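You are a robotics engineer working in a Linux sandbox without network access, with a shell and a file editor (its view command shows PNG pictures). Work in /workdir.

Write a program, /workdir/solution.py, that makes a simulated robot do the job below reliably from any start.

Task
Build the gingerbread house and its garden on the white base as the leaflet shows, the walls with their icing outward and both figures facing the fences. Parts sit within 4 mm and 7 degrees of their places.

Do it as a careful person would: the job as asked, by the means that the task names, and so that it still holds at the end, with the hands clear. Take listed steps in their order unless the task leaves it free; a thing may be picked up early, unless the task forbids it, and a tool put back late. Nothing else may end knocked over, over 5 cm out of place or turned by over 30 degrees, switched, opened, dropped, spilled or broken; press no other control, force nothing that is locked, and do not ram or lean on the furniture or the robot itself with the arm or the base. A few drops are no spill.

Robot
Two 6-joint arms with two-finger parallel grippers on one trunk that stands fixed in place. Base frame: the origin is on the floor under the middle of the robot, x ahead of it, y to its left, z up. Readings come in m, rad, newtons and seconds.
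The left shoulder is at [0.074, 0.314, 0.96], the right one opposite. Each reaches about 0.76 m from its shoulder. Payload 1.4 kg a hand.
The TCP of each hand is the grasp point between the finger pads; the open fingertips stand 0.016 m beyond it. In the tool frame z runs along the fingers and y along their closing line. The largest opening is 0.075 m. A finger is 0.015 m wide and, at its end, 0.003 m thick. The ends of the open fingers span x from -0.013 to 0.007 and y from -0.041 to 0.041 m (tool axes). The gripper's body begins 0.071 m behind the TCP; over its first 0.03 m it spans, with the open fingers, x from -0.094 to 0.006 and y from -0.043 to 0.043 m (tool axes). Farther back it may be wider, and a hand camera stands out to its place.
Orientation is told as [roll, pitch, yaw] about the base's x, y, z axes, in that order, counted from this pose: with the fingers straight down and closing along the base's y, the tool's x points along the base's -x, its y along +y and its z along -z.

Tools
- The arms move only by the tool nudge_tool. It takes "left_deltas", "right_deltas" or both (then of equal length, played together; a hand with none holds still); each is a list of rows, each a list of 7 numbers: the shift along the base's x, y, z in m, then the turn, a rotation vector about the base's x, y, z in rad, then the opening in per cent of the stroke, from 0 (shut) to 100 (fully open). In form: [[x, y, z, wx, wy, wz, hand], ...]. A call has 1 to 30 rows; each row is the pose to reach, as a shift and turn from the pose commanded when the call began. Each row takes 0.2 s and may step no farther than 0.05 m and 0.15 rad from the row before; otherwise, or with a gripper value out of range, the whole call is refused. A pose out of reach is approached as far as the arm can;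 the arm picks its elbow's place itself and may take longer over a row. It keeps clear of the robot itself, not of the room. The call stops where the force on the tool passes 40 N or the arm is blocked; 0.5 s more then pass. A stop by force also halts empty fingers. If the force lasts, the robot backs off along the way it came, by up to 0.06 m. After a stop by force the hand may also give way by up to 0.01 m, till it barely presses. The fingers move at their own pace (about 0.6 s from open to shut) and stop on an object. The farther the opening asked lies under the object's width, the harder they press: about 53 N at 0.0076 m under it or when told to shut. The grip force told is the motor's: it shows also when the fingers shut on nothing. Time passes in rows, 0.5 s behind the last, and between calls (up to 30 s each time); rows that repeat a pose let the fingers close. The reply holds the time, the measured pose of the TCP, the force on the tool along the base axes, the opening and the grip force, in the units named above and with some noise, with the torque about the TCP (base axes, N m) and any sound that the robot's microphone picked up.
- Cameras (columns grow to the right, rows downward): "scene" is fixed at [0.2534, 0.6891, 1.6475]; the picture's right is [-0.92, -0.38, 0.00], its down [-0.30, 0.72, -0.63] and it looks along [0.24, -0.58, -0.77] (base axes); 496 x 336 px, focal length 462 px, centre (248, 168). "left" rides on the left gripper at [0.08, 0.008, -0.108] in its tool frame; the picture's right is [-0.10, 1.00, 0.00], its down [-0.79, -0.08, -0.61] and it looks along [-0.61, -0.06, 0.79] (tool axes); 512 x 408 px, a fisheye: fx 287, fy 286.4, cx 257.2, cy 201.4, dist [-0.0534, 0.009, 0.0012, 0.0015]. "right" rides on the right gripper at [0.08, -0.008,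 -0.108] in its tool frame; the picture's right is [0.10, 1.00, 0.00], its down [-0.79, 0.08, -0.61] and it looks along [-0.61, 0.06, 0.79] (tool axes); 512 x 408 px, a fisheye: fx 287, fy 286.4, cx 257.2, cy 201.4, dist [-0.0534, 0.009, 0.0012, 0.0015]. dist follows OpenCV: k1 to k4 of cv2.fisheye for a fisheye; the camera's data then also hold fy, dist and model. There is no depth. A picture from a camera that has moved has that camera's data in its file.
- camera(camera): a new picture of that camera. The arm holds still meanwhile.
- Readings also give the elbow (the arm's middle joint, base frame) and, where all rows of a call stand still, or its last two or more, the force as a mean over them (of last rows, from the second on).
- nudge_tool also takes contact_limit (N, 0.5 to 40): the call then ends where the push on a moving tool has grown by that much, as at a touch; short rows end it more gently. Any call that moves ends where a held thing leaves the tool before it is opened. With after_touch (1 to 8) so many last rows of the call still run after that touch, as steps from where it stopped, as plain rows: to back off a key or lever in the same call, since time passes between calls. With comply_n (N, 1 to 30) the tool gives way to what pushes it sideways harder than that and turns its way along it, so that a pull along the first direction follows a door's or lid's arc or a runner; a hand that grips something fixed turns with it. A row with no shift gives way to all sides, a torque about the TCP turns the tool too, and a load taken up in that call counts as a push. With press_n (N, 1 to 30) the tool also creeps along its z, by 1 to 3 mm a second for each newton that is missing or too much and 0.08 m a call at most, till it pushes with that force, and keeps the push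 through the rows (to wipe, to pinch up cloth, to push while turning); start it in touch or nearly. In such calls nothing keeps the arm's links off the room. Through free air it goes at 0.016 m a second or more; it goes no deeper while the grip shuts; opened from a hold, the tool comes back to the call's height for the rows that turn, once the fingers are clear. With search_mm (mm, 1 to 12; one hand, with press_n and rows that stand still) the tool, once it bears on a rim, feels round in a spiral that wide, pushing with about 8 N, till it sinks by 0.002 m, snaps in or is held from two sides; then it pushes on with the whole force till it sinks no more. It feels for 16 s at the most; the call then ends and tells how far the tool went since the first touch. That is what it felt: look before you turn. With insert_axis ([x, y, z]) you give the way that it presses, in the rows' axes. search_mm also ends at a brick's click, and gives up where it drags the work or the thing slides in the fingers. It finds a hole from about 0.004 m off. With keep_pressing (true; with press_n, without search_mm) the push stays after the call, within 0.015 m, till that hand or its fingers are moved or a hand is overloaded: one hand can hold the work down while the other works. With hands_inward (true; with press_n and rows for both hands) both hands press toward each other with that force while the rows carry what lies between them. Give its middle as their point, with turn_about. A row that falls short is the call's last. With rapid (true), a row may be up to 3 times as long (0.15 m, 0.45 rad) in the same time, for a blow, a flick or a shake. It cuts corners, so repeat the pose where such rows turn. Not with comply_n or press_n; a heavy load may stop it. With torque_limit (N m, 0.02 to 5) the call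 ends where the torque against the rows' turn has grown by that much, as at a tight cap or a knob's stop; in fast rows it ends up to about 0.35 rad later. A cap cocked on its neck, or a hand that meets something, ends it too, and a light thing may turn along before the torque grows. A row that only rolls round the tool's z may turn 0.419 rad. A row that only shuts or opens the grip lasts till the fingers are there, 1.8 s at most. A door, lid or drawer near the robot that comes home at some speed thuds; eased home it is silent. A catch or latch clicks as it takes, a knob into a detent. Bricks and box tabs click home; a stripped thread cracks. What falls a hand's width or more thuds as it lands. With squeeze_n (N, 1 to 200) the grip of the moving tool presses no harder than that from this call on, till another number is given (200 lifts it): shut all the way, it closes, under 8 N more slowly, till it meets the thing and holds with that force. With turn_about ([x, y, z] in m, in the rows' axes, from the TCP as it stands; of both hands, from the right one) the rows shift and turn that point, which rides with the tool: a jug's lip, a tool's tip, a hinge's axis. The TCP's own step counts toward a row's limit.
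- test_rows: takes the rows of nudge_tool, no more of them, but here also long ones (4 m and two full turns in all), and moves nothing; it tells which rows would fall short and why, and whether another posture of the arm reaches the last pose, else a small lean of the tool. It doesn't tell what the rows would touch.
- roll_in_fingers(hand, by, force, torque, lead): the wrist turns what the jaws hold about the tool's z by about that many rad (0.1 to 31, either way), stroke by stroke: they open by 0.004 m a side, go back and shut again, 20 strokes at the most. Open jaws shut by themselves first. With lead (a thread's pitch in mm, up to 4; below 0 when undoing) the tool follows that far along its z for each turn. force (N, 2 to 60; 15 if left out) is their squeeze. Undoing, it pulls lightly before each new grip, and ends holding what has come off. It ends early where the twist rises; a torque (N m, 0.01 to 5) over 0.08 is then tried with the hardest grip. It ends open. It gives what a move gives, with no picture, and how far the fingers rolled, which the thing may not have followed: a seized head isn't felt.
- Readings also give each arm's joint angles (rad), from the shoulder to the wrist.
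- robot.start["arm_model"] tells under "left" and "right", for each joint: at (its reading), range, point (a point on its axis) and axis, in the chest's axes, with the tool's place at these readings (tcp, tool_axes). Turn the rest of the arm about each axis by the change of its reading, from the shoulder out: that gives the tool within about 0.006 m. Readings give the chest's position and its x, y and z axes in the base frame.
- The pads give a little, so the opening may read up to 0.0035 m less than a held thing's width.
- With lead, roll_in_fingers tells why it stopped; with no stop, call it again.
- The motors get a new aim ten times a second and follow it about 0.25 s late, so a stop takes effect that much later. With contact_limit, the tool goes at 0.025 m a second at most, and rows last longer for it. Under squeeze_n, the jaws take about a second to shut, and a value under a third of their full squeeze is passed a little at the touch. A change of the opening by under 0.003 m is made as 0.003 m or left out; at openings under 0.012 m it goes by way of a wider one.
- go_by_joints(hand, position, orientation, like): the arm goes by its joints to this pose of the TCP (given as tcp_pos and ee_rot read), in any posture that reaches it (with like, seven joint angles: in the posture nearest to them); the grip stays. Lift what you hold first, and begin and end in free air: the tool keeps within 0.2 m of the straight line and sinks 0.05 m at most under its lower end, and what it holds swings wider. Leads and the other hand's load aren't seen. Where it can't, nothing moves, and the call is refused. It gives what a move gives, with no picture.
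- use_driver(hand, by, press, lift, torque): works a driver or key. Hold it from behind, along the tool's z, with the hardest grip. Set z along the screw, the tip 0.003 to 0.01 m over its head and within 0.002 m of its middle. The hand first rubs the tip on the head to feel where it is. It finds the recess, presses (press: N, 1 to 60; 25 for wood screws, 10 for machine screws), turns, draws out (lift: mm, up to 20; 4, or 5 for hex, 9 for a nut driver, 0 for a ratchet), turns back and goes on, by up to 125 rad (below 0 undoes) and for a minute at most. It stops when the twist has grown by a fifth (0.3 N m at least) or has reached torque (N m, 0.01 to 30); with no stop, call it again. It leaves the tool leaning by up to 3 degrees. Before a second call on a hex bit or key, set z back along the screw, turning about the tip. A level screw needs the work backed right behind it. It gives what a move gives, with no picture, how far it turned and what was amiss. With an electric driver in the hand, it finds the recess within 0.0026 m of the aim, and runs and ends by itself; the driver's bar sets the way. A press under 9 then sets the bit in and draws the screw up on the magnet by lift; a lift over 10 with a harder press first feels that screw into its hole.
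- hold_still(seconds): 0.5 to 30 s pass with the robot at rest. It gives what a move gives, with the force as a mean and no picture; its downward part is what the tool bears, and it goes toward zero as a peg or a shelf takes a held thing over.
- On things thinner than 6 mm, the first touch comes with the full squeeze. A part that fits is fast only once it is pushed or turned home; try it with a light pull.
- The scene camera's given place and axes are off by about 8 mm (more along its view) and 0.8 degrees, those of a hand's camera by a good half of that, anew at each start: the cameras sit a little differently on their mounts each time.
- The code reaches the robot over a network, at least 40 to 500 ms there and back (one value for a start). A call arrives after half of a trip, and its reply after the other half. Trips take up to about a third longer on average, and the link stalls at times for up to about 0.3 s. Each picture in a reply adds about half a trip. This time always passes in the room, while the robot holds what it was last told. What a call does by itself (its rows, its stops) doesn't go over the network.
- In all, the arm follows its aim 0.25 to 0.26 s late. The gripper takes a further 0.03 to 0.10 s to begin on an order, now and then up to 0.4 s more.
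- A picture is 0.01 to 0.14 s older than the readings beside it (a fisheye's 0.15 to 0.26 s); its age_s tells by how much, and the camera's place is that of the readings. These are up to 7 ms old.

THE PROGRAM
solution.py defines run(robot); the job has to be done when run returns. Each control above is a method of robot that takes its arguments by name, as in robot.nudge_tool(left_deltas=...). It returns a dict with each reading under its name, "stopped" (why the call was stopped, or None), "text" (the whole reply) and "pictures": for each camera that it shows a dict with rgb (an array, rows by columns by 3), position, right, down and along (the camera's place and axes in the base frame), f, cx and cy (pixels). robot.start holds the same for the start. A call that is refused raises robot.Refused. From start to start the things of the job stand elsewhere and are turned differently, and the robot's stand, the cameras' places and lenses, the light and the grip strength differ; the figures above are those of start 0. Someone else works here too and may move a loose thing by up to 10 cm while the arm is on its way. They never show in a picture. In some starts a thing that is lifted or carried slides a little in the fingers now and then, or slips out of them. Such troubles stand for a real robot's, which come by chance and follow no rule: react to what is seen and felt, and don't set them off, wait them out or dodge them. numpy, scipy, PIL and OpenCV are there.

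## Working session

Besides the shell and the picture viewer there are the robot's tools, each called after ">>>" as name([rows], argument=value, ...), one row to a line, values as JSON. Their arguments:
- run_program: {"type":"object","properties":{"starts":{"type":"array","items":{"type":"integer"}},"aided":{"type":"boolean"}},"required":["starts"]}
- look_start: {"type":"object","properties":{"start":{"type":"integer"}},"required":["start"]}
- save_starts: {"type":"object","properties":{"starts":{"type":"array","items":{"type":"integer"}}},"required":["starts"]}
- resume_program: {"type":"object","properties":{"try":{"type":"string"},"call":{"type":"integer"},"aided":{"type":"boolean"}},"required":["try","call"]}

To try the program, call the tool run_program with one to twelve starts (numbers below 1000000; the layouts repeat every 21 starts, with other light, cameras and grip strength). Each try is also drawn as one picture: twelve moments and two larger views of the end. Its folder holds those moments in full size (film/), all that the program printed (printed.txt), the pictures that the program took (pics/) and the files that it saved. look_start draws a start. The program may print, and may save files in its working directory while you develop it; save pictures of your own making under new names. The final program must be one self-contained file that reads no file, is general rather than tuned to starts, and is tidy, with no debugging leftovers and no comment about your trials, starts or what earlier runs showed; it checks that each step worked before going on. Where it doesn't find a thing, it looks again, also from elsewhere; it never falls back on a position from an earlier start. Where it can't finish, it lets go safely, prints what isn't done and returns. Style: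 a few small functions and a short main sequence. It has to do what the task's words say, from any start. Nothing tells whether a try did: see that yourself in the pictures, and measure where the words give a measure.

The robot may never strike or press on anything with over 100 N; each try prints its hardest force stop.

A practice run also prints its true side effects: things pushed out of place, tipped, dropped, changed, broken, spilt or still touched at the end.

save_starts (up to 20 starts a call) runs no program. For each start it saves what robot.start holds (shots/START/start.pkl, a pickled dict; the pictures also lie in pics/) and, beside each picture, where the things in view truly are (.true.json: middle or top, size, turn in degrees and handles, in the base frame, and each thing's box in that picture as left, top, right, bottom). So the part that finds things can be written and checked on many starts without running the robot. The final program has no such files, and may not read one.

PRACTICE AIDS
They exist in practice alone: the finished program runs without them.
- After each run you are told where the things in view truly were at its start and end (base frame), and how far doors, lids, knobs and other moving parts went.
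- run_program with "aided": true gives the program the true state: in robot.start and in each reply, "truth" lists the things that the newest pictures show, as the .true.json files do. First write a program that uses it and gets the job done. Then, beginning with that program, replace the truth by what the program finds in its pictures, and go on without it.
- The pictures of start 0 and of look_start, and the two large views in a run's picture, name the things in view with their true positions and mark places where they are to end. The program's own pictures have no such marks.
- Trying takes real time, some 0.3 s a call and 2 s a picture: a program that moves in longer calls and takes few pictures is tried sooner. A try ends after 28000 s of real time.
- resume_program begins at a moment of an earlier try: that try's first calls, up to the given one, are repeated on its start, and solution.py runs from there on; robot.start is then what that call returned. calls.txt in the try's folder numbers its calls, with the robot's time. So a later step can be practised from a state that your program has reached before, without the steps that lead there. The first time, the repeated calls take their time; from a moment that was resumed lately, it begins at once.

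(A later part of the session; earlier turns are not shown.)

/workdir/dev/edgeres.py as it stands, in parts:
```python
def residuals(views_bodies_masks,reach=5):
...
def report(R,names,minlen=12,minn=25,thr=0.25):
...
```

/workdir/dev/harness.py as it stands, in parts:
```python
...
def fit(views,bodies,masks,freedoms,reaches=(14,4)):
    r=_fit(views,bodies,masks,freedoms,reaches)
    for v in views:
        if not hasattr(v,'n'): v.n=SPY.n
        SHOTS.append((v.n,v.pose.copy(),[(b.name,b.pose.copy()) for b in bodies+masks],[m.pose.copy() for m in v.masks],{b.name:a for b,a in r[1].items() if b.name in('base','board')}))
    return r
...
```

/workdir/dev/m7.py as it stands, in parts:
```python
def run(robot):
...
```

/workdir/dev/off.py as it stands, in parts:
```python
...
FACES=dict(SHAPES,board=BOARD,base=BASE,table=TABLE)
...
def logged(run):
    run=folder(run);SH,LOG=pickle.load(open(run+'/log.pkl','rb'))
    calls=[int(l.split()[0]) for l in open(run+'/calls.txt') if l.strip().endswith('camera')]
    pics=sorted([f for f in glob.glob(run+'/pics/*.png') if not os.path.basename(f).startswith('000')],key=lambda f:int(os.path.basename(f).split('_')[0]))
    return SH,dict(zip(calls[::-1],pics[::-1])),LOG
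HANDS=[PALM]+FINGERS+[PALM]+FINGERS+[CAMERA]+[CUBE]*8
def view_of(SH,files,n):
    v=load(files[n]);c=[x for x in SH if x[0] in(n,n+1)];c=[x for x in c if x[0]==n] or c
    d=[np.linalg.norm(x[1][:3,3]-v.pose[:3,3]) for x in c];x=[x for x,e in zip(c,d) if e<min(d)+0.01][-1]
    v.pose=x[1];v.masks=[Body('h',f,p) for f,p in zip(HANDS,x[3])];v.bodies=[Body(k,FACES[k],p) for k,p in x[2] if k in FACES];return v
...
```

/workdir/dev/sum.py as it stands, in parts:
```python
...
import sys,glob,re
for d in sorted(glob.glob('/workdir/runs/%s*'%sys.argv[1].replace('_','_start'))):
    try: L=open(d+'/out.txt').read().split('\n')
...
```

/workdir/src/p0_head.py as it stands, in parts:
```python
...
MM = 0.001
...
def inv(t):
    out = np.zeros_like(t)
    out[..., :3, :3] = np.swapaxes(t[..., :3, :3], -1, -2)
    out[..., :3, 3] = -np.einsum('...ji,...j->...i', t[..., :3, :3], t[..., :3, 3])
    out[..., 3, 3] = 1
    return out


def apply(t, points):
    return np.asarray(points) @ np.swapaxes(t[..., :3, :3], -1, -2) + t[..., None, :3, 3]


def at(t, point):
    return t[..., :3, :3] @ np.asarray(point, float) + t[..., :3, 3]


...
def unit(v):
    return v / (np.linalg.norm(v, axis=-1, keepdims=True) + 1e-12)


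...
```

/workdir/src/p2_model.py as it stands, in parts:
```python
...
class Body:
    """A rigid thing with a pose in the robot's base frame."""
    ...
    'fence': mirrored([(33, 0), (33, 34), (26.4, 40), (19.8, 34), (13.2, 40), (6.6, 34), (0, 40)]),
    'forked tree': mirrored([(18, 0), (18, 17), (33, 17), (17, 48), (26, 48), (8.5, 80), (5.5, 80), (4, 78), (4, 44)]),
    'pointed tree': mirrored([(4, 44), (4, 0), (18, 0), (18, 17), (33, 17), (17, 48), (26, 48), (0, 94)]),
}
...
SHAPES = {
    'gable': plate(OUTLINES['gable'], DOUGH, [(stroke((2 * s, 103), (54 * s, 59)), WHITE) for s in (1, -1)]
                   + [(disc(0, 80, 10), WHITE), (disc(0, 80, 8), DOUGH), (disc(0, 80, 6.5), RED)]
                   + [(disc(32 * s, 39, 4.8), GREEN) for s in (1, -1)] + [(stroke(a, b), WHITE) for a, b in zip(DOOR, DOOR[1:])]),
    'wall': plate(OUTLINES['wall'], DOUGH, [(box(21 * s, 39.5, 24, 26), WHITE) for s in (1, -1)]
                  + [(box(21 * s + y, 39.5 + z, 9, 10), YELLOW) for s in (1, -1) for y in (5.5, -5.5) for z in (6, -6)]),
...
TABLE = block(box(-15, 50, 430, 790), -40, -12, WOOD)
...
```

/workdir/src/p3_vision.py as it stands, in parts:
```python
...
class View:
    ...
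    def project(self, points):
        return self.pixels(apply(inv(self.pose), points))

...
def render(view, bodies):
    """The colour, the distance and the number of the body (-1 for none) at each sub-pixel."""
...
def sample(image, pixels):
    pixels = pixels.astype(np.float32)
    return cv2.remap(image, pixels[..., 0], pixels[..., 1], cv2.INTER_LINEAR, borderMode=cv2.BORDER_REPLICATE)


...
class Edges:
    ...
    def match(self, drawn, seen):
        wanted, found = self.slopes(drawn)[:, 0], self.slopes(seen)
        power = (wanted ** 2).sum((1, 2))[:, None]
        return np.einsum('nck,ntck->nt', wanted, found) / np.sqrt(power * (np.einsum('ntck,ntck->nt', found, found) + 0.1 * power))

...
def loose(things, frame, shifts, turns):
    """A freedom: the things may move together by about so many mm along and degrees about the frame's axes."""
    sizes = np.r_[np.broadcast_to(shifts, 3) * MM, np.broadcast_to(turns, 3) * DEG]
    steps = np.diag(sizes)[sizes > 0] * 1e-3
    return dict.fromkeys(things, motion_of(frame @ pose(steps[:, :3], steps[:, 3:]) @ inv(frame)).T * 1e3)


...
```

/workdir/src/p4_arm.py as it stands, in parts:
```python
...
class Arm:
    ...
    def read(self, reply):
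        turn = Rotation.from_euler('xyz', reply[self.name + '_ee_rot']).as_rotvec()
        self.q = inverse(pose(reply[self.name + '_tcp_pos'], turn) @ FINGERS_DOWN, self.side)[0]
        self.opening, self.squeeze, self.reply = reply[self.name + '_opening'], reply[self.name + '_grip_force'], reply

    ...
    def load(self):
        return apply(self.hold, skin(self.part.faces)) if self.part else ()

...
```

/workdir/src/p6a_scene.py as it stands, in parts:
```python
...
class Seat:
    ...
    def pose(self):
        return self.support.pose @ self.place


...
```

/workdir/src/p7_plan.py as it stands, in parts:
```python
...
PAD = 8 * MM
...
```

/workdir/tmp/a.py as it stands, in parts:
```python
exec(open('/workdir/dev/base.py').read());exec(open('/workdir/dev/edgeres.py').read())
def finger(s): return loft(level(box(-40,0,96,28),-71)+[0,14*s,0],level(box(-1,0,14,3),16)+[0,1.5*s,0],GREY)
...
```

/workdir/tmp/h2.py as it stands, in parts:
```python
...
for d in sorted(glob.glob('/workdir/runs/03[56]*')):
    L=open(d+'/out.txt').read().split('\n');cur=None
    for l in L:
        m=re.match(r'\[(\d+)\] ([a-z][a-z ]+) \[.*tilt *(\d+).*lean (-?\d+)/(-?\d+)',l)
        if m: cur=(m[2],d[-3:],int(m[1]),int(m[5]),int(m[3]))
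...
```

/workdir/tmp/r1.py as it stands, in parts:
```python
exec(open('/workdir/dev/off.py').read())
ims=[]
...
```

View /workdir/tmp/m.png

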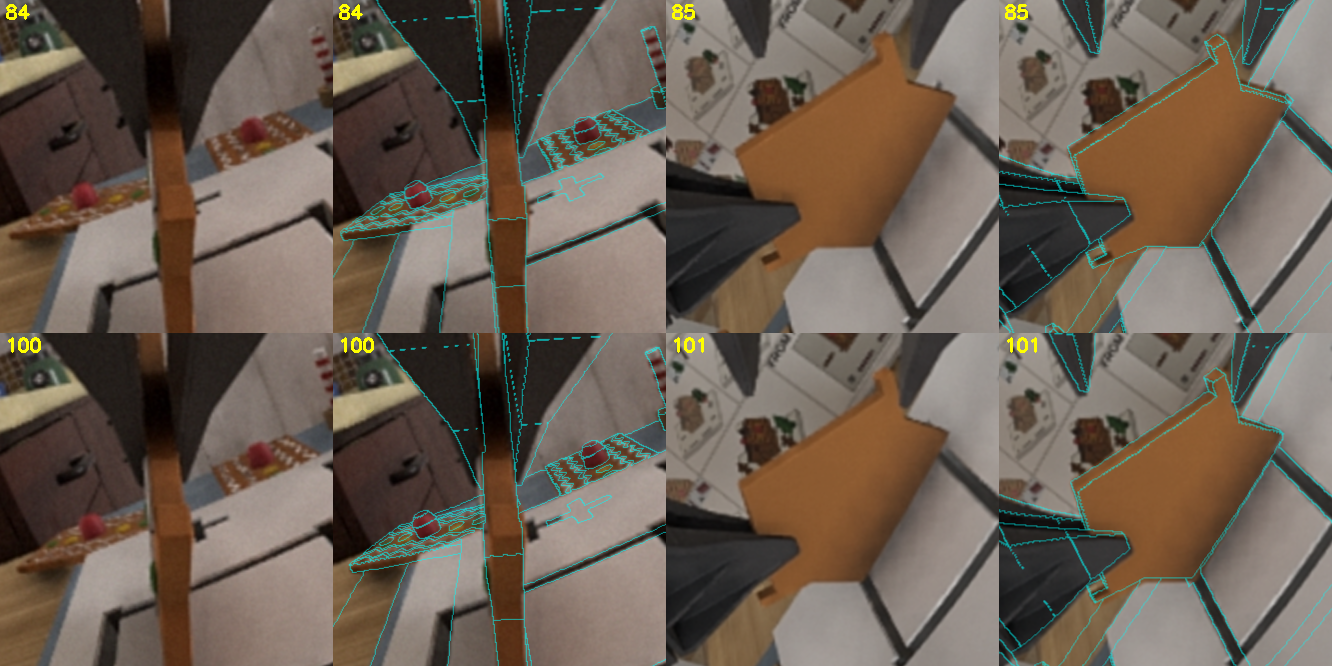

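```bash
cd /workdir; cat > tmp/e1.py <<'E'
exec(open('/workdir/dev/off.py').read());exec(open('/workdir/dev/edgeres.py').read())
D=[]
for st in (210,211,213,215,217,218,219,223,224,229):
    SH,files,LOG=logged('036_%d'%st)
    for n in sorted(files):
        if 8<n<45 and any(x[0]==n for x in SH):
            v=view_of(SH,files,n);D.append((v,v.bodies[:13]+[Body('table',TABLE,v.bodies[0].pose)],v.masks))
print(len(D));R=residuals(D);report(R,['gable','wall','figure','fence','forked tree','pointed tree'],minlen=6,minn=25,thr=0.45)
E
python tmp/e1.py | cut -c1-130
```

```text
153
gable [ -3.5 -52.    0. ] [ -3.5 -52.   40.5] 40 off [0.4 0.7 0. ] res 0.42
gable [ -3.5 -60.5  62.6] [ -3.5   0.  110. ] 104 off [ 0.3  0.6 -0.7] res 0.40
gable [  3.5   0.  110. ] [  3.5 -60.5  62.6] 58 off [-0.6  0.5 -0.6] res 0.91
gable [ -3.8   2.6 103.8] [-3.8 54.6 59.8] 40 off [ 0.2 -0.4 -0.4] res 0.30
gable [ -3.8  -1.4 102.2] [ -3.8 -53.4  58.2] 199 off [ 0.4  0.8 -0.9] res 0.25
gable [ -3.8 -54.6  59.8] [ -3.8  -2.6 103.8] 288 off [ 0.3  0.8 -1. ] res 0.30
wall [ -3.5 -45.5   0. ] [ -3.5 -45.5  64. ] 64 off [0.5 0.3 0. ] res 0.59
wall [ 3.5 45.5 64. ] [  3.5 -45.5  64. ] 76 off [ 0.2  0.  -0.6] res 0.38
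wall [-3.8  9.  52.5] [-3.8 33.  52.5] 29 off [-0.4  0.  -0.4] res 0.39
wall [-3.8  9.  26.5] [-3.8  9.  52.5] 28 off [-0.4  0.4  0. ] res 0.20
wall [ -3.8 -33.   52.5] [-3.8 -9.  52.5] 96 off [-0.2  0.  -0.6] res 0.37
wall [ -3.8 -33.   26.5] [ -3.8 -33.   52.5] 76 off [-0.1  0.5  0. ] res 0.35
fence [ -3.5 -19.8  34. ] [ -3.5 -13.2  40. ] 43 off [-0.2  0.4 -0.5] res 0.48
fence [-3.5 26.4 40. ] [-3.5 33.  34. ] 33 off [-0.2 -0.3 -0.4] res 0.52
fence [ 3.5 33.  34. ] [ 3.5 26.4 40. ] 65 off [-0.3 -0.6 -0.6] res 0.32
fence [ 3.5 26.4 40. ] [ 3.5 19.8 34. ] 63 off [ 0.1  0.7 -0.8] res 0.39
fence [ 3.5 19.8 34. ] [ 3.5 13.2 40. ] 49 off [-0.1 -0.8 -0.9] res 0.49
fence [ 3.5 13.2 40. ] [ 3.5  6.6 34. ] 37 off [ 0.   0.5 -0.5] res 0.48
fence [ 3.5  6.6 34. ] [ 3.5  0.  40. ] 54 off [-0.3 -0.6 -0.7] res 0.52
fence [ 3.5  0.  40. ] [ 3.5 -6.6 34. ] 38 off [-0.1  0.4 -0.5] res 0.54
fence [ 3.5 -6.6 34. ] [  3.5 -13.2  40. ] 47 off [-0.5 -0.4 -0.4] res 0.29
fence [  3.5 -13.2  40. ] [  3.5 -19.8  34. ] 26 off [-0.3  0.3 -0.3] res 0.48
fence [  3.5 -19.8  34. ] [  3.5 -26.4  40. ] 43 off [-0.5 -0.2 -0.3] res 0.30
fence [  3.5 -26.4  40. ] [  3.5 -33.   34. ] 31 off [-0.5  0.  -0. ] res 0.56
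fence [ -3.8 -30.   22.3] [-3.8 30.  22.3] 183 off [-0.6  0.  -0.8] res 0.41
fence [-3.8 30.  20.7] [ -3.8 -30.   20.7] 38 off [-0.5  0.  -0.7] res 0.10
fence [ -3.8 -30.   30.8] [-3.8 30.  30.8] 121 off [-0.7  0.  -0.2] res 0.26
fence [-3.8 30.  29.2] [ -3.8 -30.   29.2] 35 off [-0.5  0.  -0.4] res 0.14
forked tree [-3.5  8.5 80. ] [-3.5 26.  48. ] 92 off [ 0.2 -0.7 -0.4] res 0.54
forked tree [-3.5 17.  48. ] [-3.5 33.  17. ] 36 off [ 0.9 -0.7 -0.4] res 0.30
forked tree [ 3.5 33.  17. ] [ 3.5 17.  48. ] 112 off [-0.5 -1.2 -0.6] res 0.34
forked tree [ 3.5 26.  48. ] [ 3.5  8.5 80. ] 130 off [-0.6 -0.7 -0.4] res 0.47
forked tree [ 3.5 -4.  44. ] [ 3.5 -4.  78. ] 45 off [-0.2 -0.9  0. ] res 0.43
forked tree [ 3.5 -8.5 80. ] [  3.5 -26.   48. ] 123 off [-0.5 -0.4  0.2] res 0.47
forked tree [  3.5 -17.   48. ] [  3.5 -33.   17. ] 61 off [-0.8  0.3 -0.2] res 0.44
forked tree [-3.5 -5.5 80. ] [ 3.5 -5.5 80. ] 42 off [ 0.  -0.7 -0.6] res 0.46
pointed tree [-3.5  0.  94. ] [-3.5 26.  48. ] 165 off [-0.2 -1.3 -0.7] res 0.51
pointed tree [-3.5 17.  48. ] [-3.5 33.  17. ] 38 off [ 0.6 -0.6 -0.3] res 0.65
pointed tree [ 3.5 33.  17. ] [ 3.5 17.  48. ] 48 off [-0.7 -0.4 -0.2] res 0.43
pointed tree [ 3.5  0.  94. ] [  3.5 -26.   48. ] 87 off [-0.6 -0.8  0.4] res 0.44
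pointed tree [ 3.5 -4.   0. ] [ 3.5 -4.  44. ] 41 off [ 0.2 -0.9  0. ] res 0.79
```

```bash
cd /workdir; cat > dev/holds.py <<'E'
# events of a run: (start, n, tag, part index, views, bodies, true centre, true tilt, logged pose)
exec(open('/workdir/dev/off.py').read())
import re
def events(run,tag,names):
    for d in sorted(glob.glob('/workdir/runs/%s*'%run.replace('_','_start'))):
        r=d.split('/')[-1].replace('start','');SH,files,LOG=logged(r);cur=None;seen=set()
        for l in open(d+'/out.txt'):
            m=re.match(r'\[(\d+)\] ([a-z][a-z ]+) \[',l)
            if m: cur=m[2]
            h=re.match(r'\[(\d+)\]   %s .*est-true \[(.*?)\].*tilt \d+/(\d+)'%tag,l)
            if not h or cur not in names: continue
            n=int(h[1]);X_=[x for x in SH if x[0]==n]
            if not X_: continue
            k=2 if n-1 in files and not any(x[0]==n-1 for x in SH) else 1
            ns=list(range(n-k+1,n+1));first=X_[:k];last=X_[-1]
            if k==1 and tag=='placed': ns=[n-2 if n-2 in files else n-3,n];first=[[x for x in SH if x[0]==ns[0]][0],X_[0]]
            V=[]
            for m_,x in zip(ns,first):
                v=load(files[m_]);v.pose=x[1];v.masks=[Body('h',f,p) for f,p in zip(HANDS,x[3])];V.append(v)
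            B=[Body(a,FACES[a],p) for a,p in first[-1][2]];moved=[np.abs(p-q).max()*(a==cur) for (a,p),(_,q) in zip(first[-1][2],last[2])];i=int(np.argmax(moved))
            L=Body(cur,FACES[cur],last[2][i][1])
            yield r,n,B[i],V,B,L.middle-np.array(h[2].split(),float)*MM,int(h[3]),L.pose
def refine(V,B,part,freedom,reaches):
    good,total=fit(V,B+[Body('table',TABLE,B[0].pose)],[],[freedom],reaches)[1][part];return good/(total+10)
E
cat > tmp/e2.py <<'E'
exec(open('/workdir/dev/holds.py').read())
out=collections.defaultdict(list);last=None
for r,n,part,V,B,c,tilt,logged_ in events('036','hold',sys.argv[1:]):
    if last==r and n-ln<6: continue
    last,ln=r,n;pads=V[0].masks[0].pose@pose(Z*PAD)
    for _ in range(2): s=refine(V,B,part,loose([part],pads,(2,.7,2),(.6,3,.6)),(10,4))
    icing=(inv(part.pose)@V[-1].pose)[0,3]<0
    if s>.35: out[part.name,icing].append(((part.middle-c)[2]*1e3,s))
for k,v in out.items(): v=np.array(v);print(k,len(v),'z %.2f sd %.2f share %.2f'%(np.median(v[:,0]),v[:,0].std(),np.median(v[:,1])))
E
time python tmp/e2.py gable fence
```

```text
('gable', np.False_) 37 z -2.22 sd 2.79 share 0.58
('gable', np.True_) 71 z -1.63 sd 0.86 share 0.75
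('fence', np.True_) 26 z -0.77 sd 0.70 share 0.52
real	2m27.589s
user	2m57.011s
sys	0m6.301s
```

```bash
cd /workdir; cat > tmp/e3.py <<'E'
exec(open('/workdir/dev/holds.py').read())
acc={};last=None
for r,n,part,V,B,c,tilt,lg in events('036','hold',['gable']):
    if last==r and n-ln<12 or tilt>10: continue
    last,ln=r,n;part.pose=pose(Z*(c-at(lg,(0,0,.055)))[2])@lg;v=V[-1];P=part.pose;s=np.sign((inv(P)@v.pose)[0,3])
    if abs(unit((inv(P)@v.pose)[:3,3]-(0,0,.055))[0])<0.55: continue
    A,Bz=np.meshgrid(np.arange(-80,80,.2),np.arange(118,-6,-.2));pts=apply(P,np.dstack([0*A+s*3.7,A,Bz])*MM)
    uv=v.project(pts);_,dep,own=render(v,[part]+[b for b in B[2:] if b is not part]+v.masks);im=sample(v.rgb,uv)
    ok=sample((own[::2,::2]<=0).astype(np.float32),uv)>.9;im=im/np.median(im[350:500,300:500][ok[350:500,300:500]].sum(-1)) if ok[350:500,300:500].any() else None
    if im is None: continue
    a=acc.setdefault(s,[0,0,0]);a[0]=a[0]+im*ok[...,None];a[1]=a[1]+ok[...,None]*1.;a[2]+=1
ims=[]
for s,a in acc.items():
    im=np.clip(a[0]/np.maximum(a[1],1)*330,0,255).astype(np.uint8)[...,::-1].copy();ov=im.copy()
    for f in SHAPES['gable']:
        if f.normal[0]*s>.9: cc=f.corners[0];cv2.polylines(ov,[np.round(np.c_[cc[:,1]+80,118-cc[:,2]]*5).astype(np.int32)],True,(0,255,0),1)
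    ims.append(cv2.addWeighted(im,.4,ov,.6,0));print(s,a[2])
cv2.imwrite('/workdir/tmp/m.png',np.hstack(ims))
E
python tmp/e3.py
```

```text
-1.0 39
1.0 15
```

View /workdir/tmp/m.png

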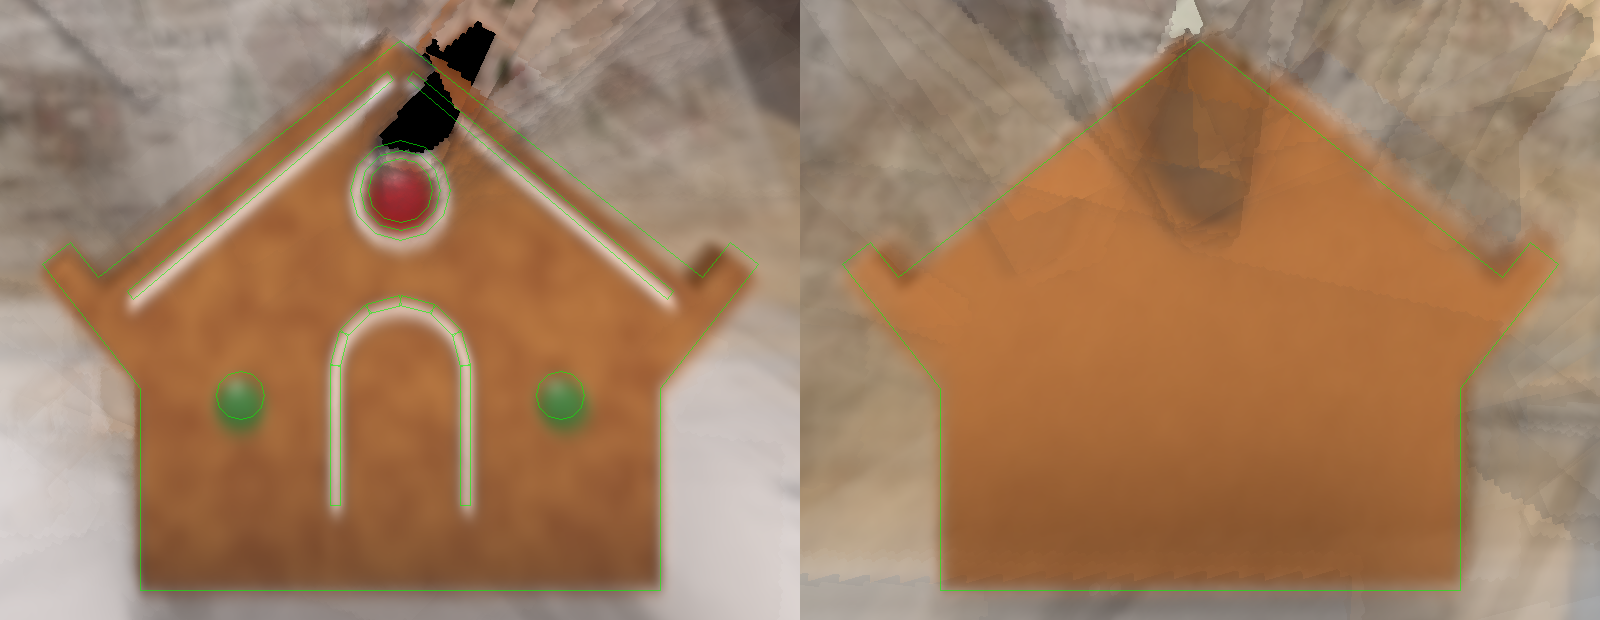

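```bash
cd /workdir; wc -l src/*.py; cat src/p0_head.py src/p1_kin.py src/p2_model.py
```

```text
   80 src/p0_head.py
   42 src/p1_kin.py
  147 src/p2_model.py
  300 src/p3_vision.py
  159 src/p4_arm.py
   79 src/p5_room.py
  171 src/p6a_scene.py
   66 src/p6b_find.py
  145 src/p7_plan.py
  193 src/p8_skills.py
   81 src/p9_main.py
 1463 total
"""Builds the gingerbread house and its garden as the leaflet shows."""
import collections
import itertools
import re

import cv2
import numpy as np
from scipy.ndimage import gaussian_filter1d
from scipy.spatial.transform import Rotation

MM = 0.001
DEG = np.pi / 180
X, Y, Z = np.eye(3)


class Trouble(Exception):
    """A step did not work out."""


class Lost(Trouble):
    """A part is not where it was thought to be."""

    def __init__(self, part):
        super().__init__(f'the {part.name} is lost')
        self.part = part


# ---------------------------------------------------------------- poses

def pose(place=(0, 0, 0), turn=(0, 0, 0)):
    """4 x 4 pose(s) from place(s) and rotation vector(s)."""
    place, turn = np.broadcast_arrays(np.asarray(place, float), np.asarray(turn, float))
    out = np.zeros(place.shape[:-1] + (4, 4))
    out[..., :3, :3] = Rotation.from_rotvec(turn.reshape(-1, 3).copy()).as_matrix().reshape(out.shape[:-2] + (3, 3))
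    out[..., :3, 3] = place
    out[..., 3, 3] = 1
    return out


def spin(axis, angle):
    return pose(turn=np.multiply.outer(angle, axis))


def inv(t):
    out = np.zeros_like(t)
    out[..., :3, :3] = np.swapaxes(t[..., :3, :3], -1, -2)
    out[..., :3, 3] = -np.einsum('...ji,...j->...i', t[..., :3, :3], t[..., :3, 3])
    out[..., 3, 3] = 1
    return out


def apply(t, points):
    return np.asarray(points) @ np.swapaxes(t[..., :3, :3], -1, -2) + t[..., None, :3, 3]


def at(t, point):
    return t[..., :3, :3] @ np.asarray(point, float) + t[..., :3, 3]


def rotvec(t):
    return Rotation.from_matrix(t[..., :3, :3]).as_rotvec()


def unit(v):
    return v / (np.linalg.norm(v, axis=-1, keepdims=True) + 1e-12)


def blend(a, b, share):
    """Poses on the straight way from pose a to pose b."""
    share = np.asarray(share, float)[..., None]
    out = pose(turn=share * rotvec(b @ inv(a))) @ a
    out[..., :3, 3] = a[:3, 3] + share * (b[:3, 3] - a[:3, 3])
    return out


def gap(a, b):
    """Distance and angle between two poses."""
    d = inv(a) @ b
    return np.linalg.norm(d[:3, 3]), np.linalg.norm(rotvec(d))


# ---------------------------------------------------------------- the arms' kinematics

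UPPER_ARM, FOREARM, WRIST, ELBOW_ZERO = 0.264, 0.25224, 0.074, 0.24017
FLANGE = pose((0.044, 0, 0.1663))
FINGERS_DOWN = spin(Y, np.pi)
JOINT_MIN = np.array([-2.58, -1.53, 0.45, -1.535, 0.15, -2.059])
JOINT_MAX = np.array([3.01, 2.05, 3.05, 1.535, 2.99, 2.059])


def shoulder(side):
    return np.array([0.06, 0.3 * side, 0.96])


def links(q, side):
    """Shoulder, elbow, first wrist joint and wrist centre; side is 1 for the left arm, -1 for the right."""
    out = np.stack([np.cos(q[..., 0]), -side * np.sin(q[..., 0]), 0 * q[..., 0]], -1)
    points = [shoulder(side) + 0.02 * out]
    for length, lean in ((UPPER_ARM, q[..., 1]), (FOREARM, q[..., 1] + q[..., 2] - ELBOW_ZERO), (WRIST, q[..., 1:4].sum(-1))):
        points.append(points[-1] + length * (np.sin(lean)[..., None] * out + np.cos(lean)[..., None] * Z))
    return points


def forward(q, side):
    return (pose(links(q, side)[-1], -side * q[..., :1] * Z) @ spin(Y, q[..., 1:4].sum(-1) - np.pi)
            @ spin(X, side * (q[..., 4] - np.pi / 2)) @ spin(Z, side * q[..., 5]) @ FINGERS_DOWN @ FLANGE)


def inverse(t, side):
    """Joint angles for tool pose(s), and the reach to spare in m (negative when out of reach)."""
    wrist = t @ inv(FLANGE) @ FINGERS_DOWN
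    v = wrist[..., :3, 3] - shoulder(side)
    heading = np.arctan2(v[..., 1], v[..., 0])
    m = spin(Z, -heading) @ wrist
    lean = np.arctan2(m[..., 0, 2], m[..., 2, 2]) + np.pi
    r = np.hypot(v[..., 0], v[..., 1]) - 0.02 - WRIST * np.sin(lean)
    h = v[..., 2] - WRIST * np.cos(lean)
    bend = np.arccos(np.clip((r * r + h * h - UPPER_ARM ** 2 - FOREARM ** 2) / (2 * UPPER_ARM * FOREARM), -1, 1))
    lift = np.arctan2(r, h) - np.arctan2(FOREARM * np.sin(bend), UPPER_ARM + FOREARM * np.cos(bend))
    q = np.stack([-side * heading, lift, bend + ELBOW_ZERO, lean - lift - bend - ELBOW_ZERO,
                  np.pi / 2 - side * np.arcsin(np.clip(m[..., 1, 2], -1, 1)), side * np.arctan2(m[..., 1, 0], m[..., 1, 1])], -1)
    return q, UPPER_ARM + FOREARM - np.hypot(r, h)


# ---------------------------------------------------------------- shapes (drawn in mm; colours relative to the base's white)

WHITE, HOLE, BLUE, WOOD = (1, 1, 1), (.27, .27, .27), (.45, .48, .52), (.58, .44, .29)
DOUGH, GREEN, PINK, COCOA = (.73, .45, .25), (.32, .54, .27), (.82, .56, .58), (.35, .26, .23)
RED, YELLOW, GREY = (.7, .15, .14), (.8, .58, .12), (.3, .3, .31)
BASE_TOP, RACK_TOP, GROOVE, THICK = 22, 10, 14, 7


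def box(x, y, dx, dy):
    return np.array([(-1, -1), (1, -1), (1, 1), (-1, 1)]) * (dx / 2, dy / 2) + (x, y)


def disc(x, y, radius, corners=12):
    angles = np.arange(corners) * 2 * np.pi / corners
    return np.c_[np.cos(angles), np.sin(angles)] * radius + (x, y)


def mirrored(half):
    """A whole outline from its right half, listed from the foot up."""
    return np.array(half + [(-a, b) for a, b in half[::-1] if a], float)


def level(outline, z):
    return np.c_[outline, np.full(len(outline), z)]


def upright(outline, x):
    return np.c_[np.full(len(outline), x), outline]


class Face:
    """A flat polygon, counter-clockwise from outside, possibly with holes."""

    def __init__(self, corners, colour, holes=()):
        self.colour = np.array(colour, np.float32)
        self.normal = unit(np.cross(corners, np.roll(corners, -1, 0)).sum(0))
        self.loops = [np.vstack([np.linspace(a, b, int(np.linalg.norm(b - a) / 12) + 1, endpoint=False)
                                 for a, b in zip(loop, np.roll(loop, -1, 0))]) * MM for loop in (corners, *holes)]


def loft(low, high, colour, lid=None):
    sides = zip(low, np.roll(low, -1, 0), np.roll(high, -1, 0), high)
    return [Face(low[::-1], colour), Face(high, lid or colour)] + [Face(np.array(side), colour) for side in sides]


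def block(outline, z0, z1, colour, lid=None):
    return loft(level(outline, z0), level(outline, z1), colour, lid)


def plate(outline, colour, icing=()):
    """A part that stands in the y-z plane, with its icing toward -x."""
    return (loft(upright(outline, -THICK / 2), upright(outline, THICK / 2), colour)
            + [Face(upright(patch, -THICK / 2 - 0.3 - 0.03 * i)[::-1], tint) for i, (patch, tint) in enumerate(icing)])


def stroke(a, b, width=2.0):
    side = unit(np.array([b[1] - a[1], a[0] - b[0]])) * width / 2
    return np.array([a + side, b + side, b - side, a - side])


def slotted(outline, top, slots, colour, bevel):
    """A slab with slots (x, y, length along x, length along y) whose rims are bevelled."""
    inside = outline + 4 * np.sign(outline.mean(0) - outline)
    layers = [Face(level(edge, z), colour, [level(box(x, y, dx + wider, dy + wider), z) for x, y, dx, dy in slots])
              for edge, z, wider in ((outline, top, 2 * bevel), (inside, top - bevel, 0))]
    return block(outline, 0, top, colour)[2:] + layers + [Face(level(inside, top - bevel - 0.2), np.multiply(colour, HOLE))]


def outline_points(faces):
    return np.vstack([loop for face in faces for loop in face.loops])


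def skin(faces, spacing=7 * MM):
    """Points spread over the faces of a thing."""
    points = [outline_points(faces)]
    for loop in (face.loops[0] for face in faces):
        points += [loop + (loop.mean(0) - loop) * share for share in (0.25, 0.5, 0.75)]
    points = np.vstack(points)
    return points[np.unique(np.round(points / spacing), axis=0, return_index=True)[1]]


class Body:
    """A rigid thing with a pose in the robot's base frame."""

    def __init__(self, name, faces, place):
        self.name, self.faces, self.pose, self.points = name, faces, place, outline_points(faces)
        self.seat, self.mishaps = None, 0

    @property
    def middle(self):
        return at(self.pose, (self.points.min(0) + self.points.max(0)) / 2)


OUTLINES = {
    'gable': mirrored([(52, 0), (52, 40.5), (71.5, 65.3), (66, 69.6), (60.5, 62.6), (0, 110)]),
    'wall': box(0, 32, 91, 64),
    'figure': mirrored([(17, 0), (17, 14), (12, 39), (25, 39), (25, 50), (5, 50), (10, 56), (10, 63), (6, 68.5), (0, 70)]),
    'fence': mirrored([(33, 0), (33, 34), (26.4, 40), (19.8, 34), (13.2, 40), (6.6, 34), (0, 40)]),
    'forked tree': mirrored([(18, 0), (18, 17), (33, 17), (17, 48), (26, 48), (8.5, 80), (5.5, 80), (4, 78), (4, 44)]),
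    'pointed tree': mirrored([(4, 44), (4, 0), (18, 0), (18, 17), (33, 17), (17, 48), (26, 48), (0, 94)]),
}
CHIMNEY = mirrored([(0, 11.7), (15, 0), (15, 36.5)])
DOOR = mirrored([(13, 17), (13, 45), (11.3, 51.5), (6.5, 56.3), (0, 58)])
WAVE = np.c_[np.linspace(-60.5, 60.5, 37), 2.8 * np.cos(np.linspace(0, 12 * np.pi, 37))]
WAVES = [np.vstack([WAVE + (0, y - 1.1), WAVE[::-1] + (0, y + 1.1)]) * s for y in (16, 30.3) for s in (1, -1)]
GARLANDS = [(stroke((8 * s, z), (y * s, z - 5.5)), WHITE) for s in (1, -1) for y, z in ((27, 25), (21, 56))]
SHAPES = {
    'gable': plate(OUTLINES['gable'], DOUGH, [(stroke((2 * s, 103), (54 * s, 59)), WHITE) for s in (1, -1)]
                   + [(disc(0, 80, 10), WHITE), (disc(0, 80, 8), DOUGH), (disc(0, 80, 6.5), RED)]
                   + [(disc(32 * s, 39, 4.8), GREEN) for s in (1, -1)] + [(stroke(a, b), WHITE) for a, b in zip(DOOR, DOOR[1:])]),
    'wall': plate(OUTLINES['wall'], DOUGH, [(box(21 * s, 39.5, 24, 26), WHITE) for s in (1, -1)]
                  + [(box(21 * s + y, 39.5 + z, 9, 10), YELLOW) for s in (1, -1) for y in (5.5, -5.5) for z in (6, -6)]),
    'figure': plate(OUTLINES['figure'], DOUGH, [(stroke((19 * s, 39.5), (19 * s, 48.5)), WHITE) for s in (1, -1)]
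                    + [(stroke((0, 25.5), (13.5 * s, 18.5)), WHITE) for s in (1, -1)] + [(disc(0, z, 2.6), RED) for z in (33.5, 42)]),
    'fence': plate(OUTLINES['fence'], PINK, [(stroke((-30, z), (30, z), 1.6), WHITE) for z in (21.5, 30)]),
    'forked tree': plate(OUTLINES['forked tree'], GREEN, GARLANDS),
    'pointed tree': plate(OUTLINES['pointed tree'], GREEN, GARLANDS),
    'stick': block(disc(0, 0, 6), 0, 70, (.9, .62, .62), WHITE),
    'roof': block(box(0, 0, 130, 76), 0, THICK, DOUGH) + block(disc(0, 0, 10), THICK, 17, RED)
            + loft(level(disc(0, 0, 10), 17), level(disc(0, 0, 6.5), 24), RED) + [Face(level(wave, THICK + 0.6), WHITE) for wave in WAVES]
            + [Face(level(disc(x * s, 0, 6.2), THICK + 0.8), tint) for x, tint in ((28.3, YELLOW), (50.3, GREEN)) for s in (1, -1)],
    'chimney': loft(upright(CHIMNEY, -13), upright(CHIMNEY, 13), COCOA) + block(box(0, 0, 26, 30), 36.5, 40, WHITE),
}
BASE_SLOTS = [(84.5, 0, 8, 106), (-14.5, 0, 8, 106), (35, 44.5, 99, 8), (35, -44.5, 99, 8), (40, -114, 8, 38), (40, -114, 38, 8),
              (0, 112, 8, 36), (-45, -114, 8, 36), (-90, 52, 8, 68), (-90, -52, 8, 68), (-85, 120, 13.5, 13.5)]
BASE = slotted(box(0, 0, 220, 300), BASE_TOP, BASE_SLOTS, WHITE, 1.2)
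RACKED = [('gable', 75, 245), ('gable', 20, 245), ('wall', -35, 245), ('wall', -90, 245), ('figure', -150, 203), ('figure', -150, 287),
          ('fence', -180, 55), ('fence', -180, -55), ('forked tree', -180, -165), ('pointed tree', -180, -268), ('stick', -110, -285)]
RACK_SLOTS = [(x, y, 10, 3 + 2 * abs(OUTLINES[kind][OUTLINES[kind][:, 1] == 0, 0]).max()) for kind, x, y in RACKED[:-1]]
BOARD = (block(box(-40, 0, 360, 660), -12, 0, BLUE) + slotted(box(-39, 245, 272, 150), RACK_TOP, RACK_SLOTS[:6], WOOD, 0.1)
         + slotted(box(-180, -100, 40, 410), RACK_TOP, RACK_SLOTS[6:], WOOD, 0.1) + block(disc(-110, -285, 15), 0, 16, WOOD))
TABLE = block(box(-15, 50, 430, 790), -40, -12, WOOD)


def finger(side):
    """A finger of the shut hand in the tool's frame, from its sections (z, far x, inner y, outer y)."""
    sections = [level(box((far + 6.5) / 2, side * (inner + outer) / 2, 6.5 - far, outer - inner), z)
                for z, far, inner, outer in ((-71, -93, 2.5, 24), (-57, -93, 2.5, 24), (-35, -50, 1.7, 17.5), (-10, -28, 0.8, 7), (15, -6, 0, 2))]
    return [face for a, b in zip(sections, sections[1:]) for face in loft(a, b, GREY)]


FINGERS = [finger(1), finger(-1)]
PALM = block(box(-44, 0, 100, 86), -90, -63, GREY) + block(disc(-44, 0, 30), -200, -90, GREY) + block(box(-80, 0, 24, 44), -122, -90, GREY)
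CUBE = block(box(0, 0, 70, 70), -35, 35, GREY)
CAMERA = block(box(35, 0, 100, 22), -122, -110, GREY) + block(box(88, 0, 32, 44), -130, -96, GREY)
```

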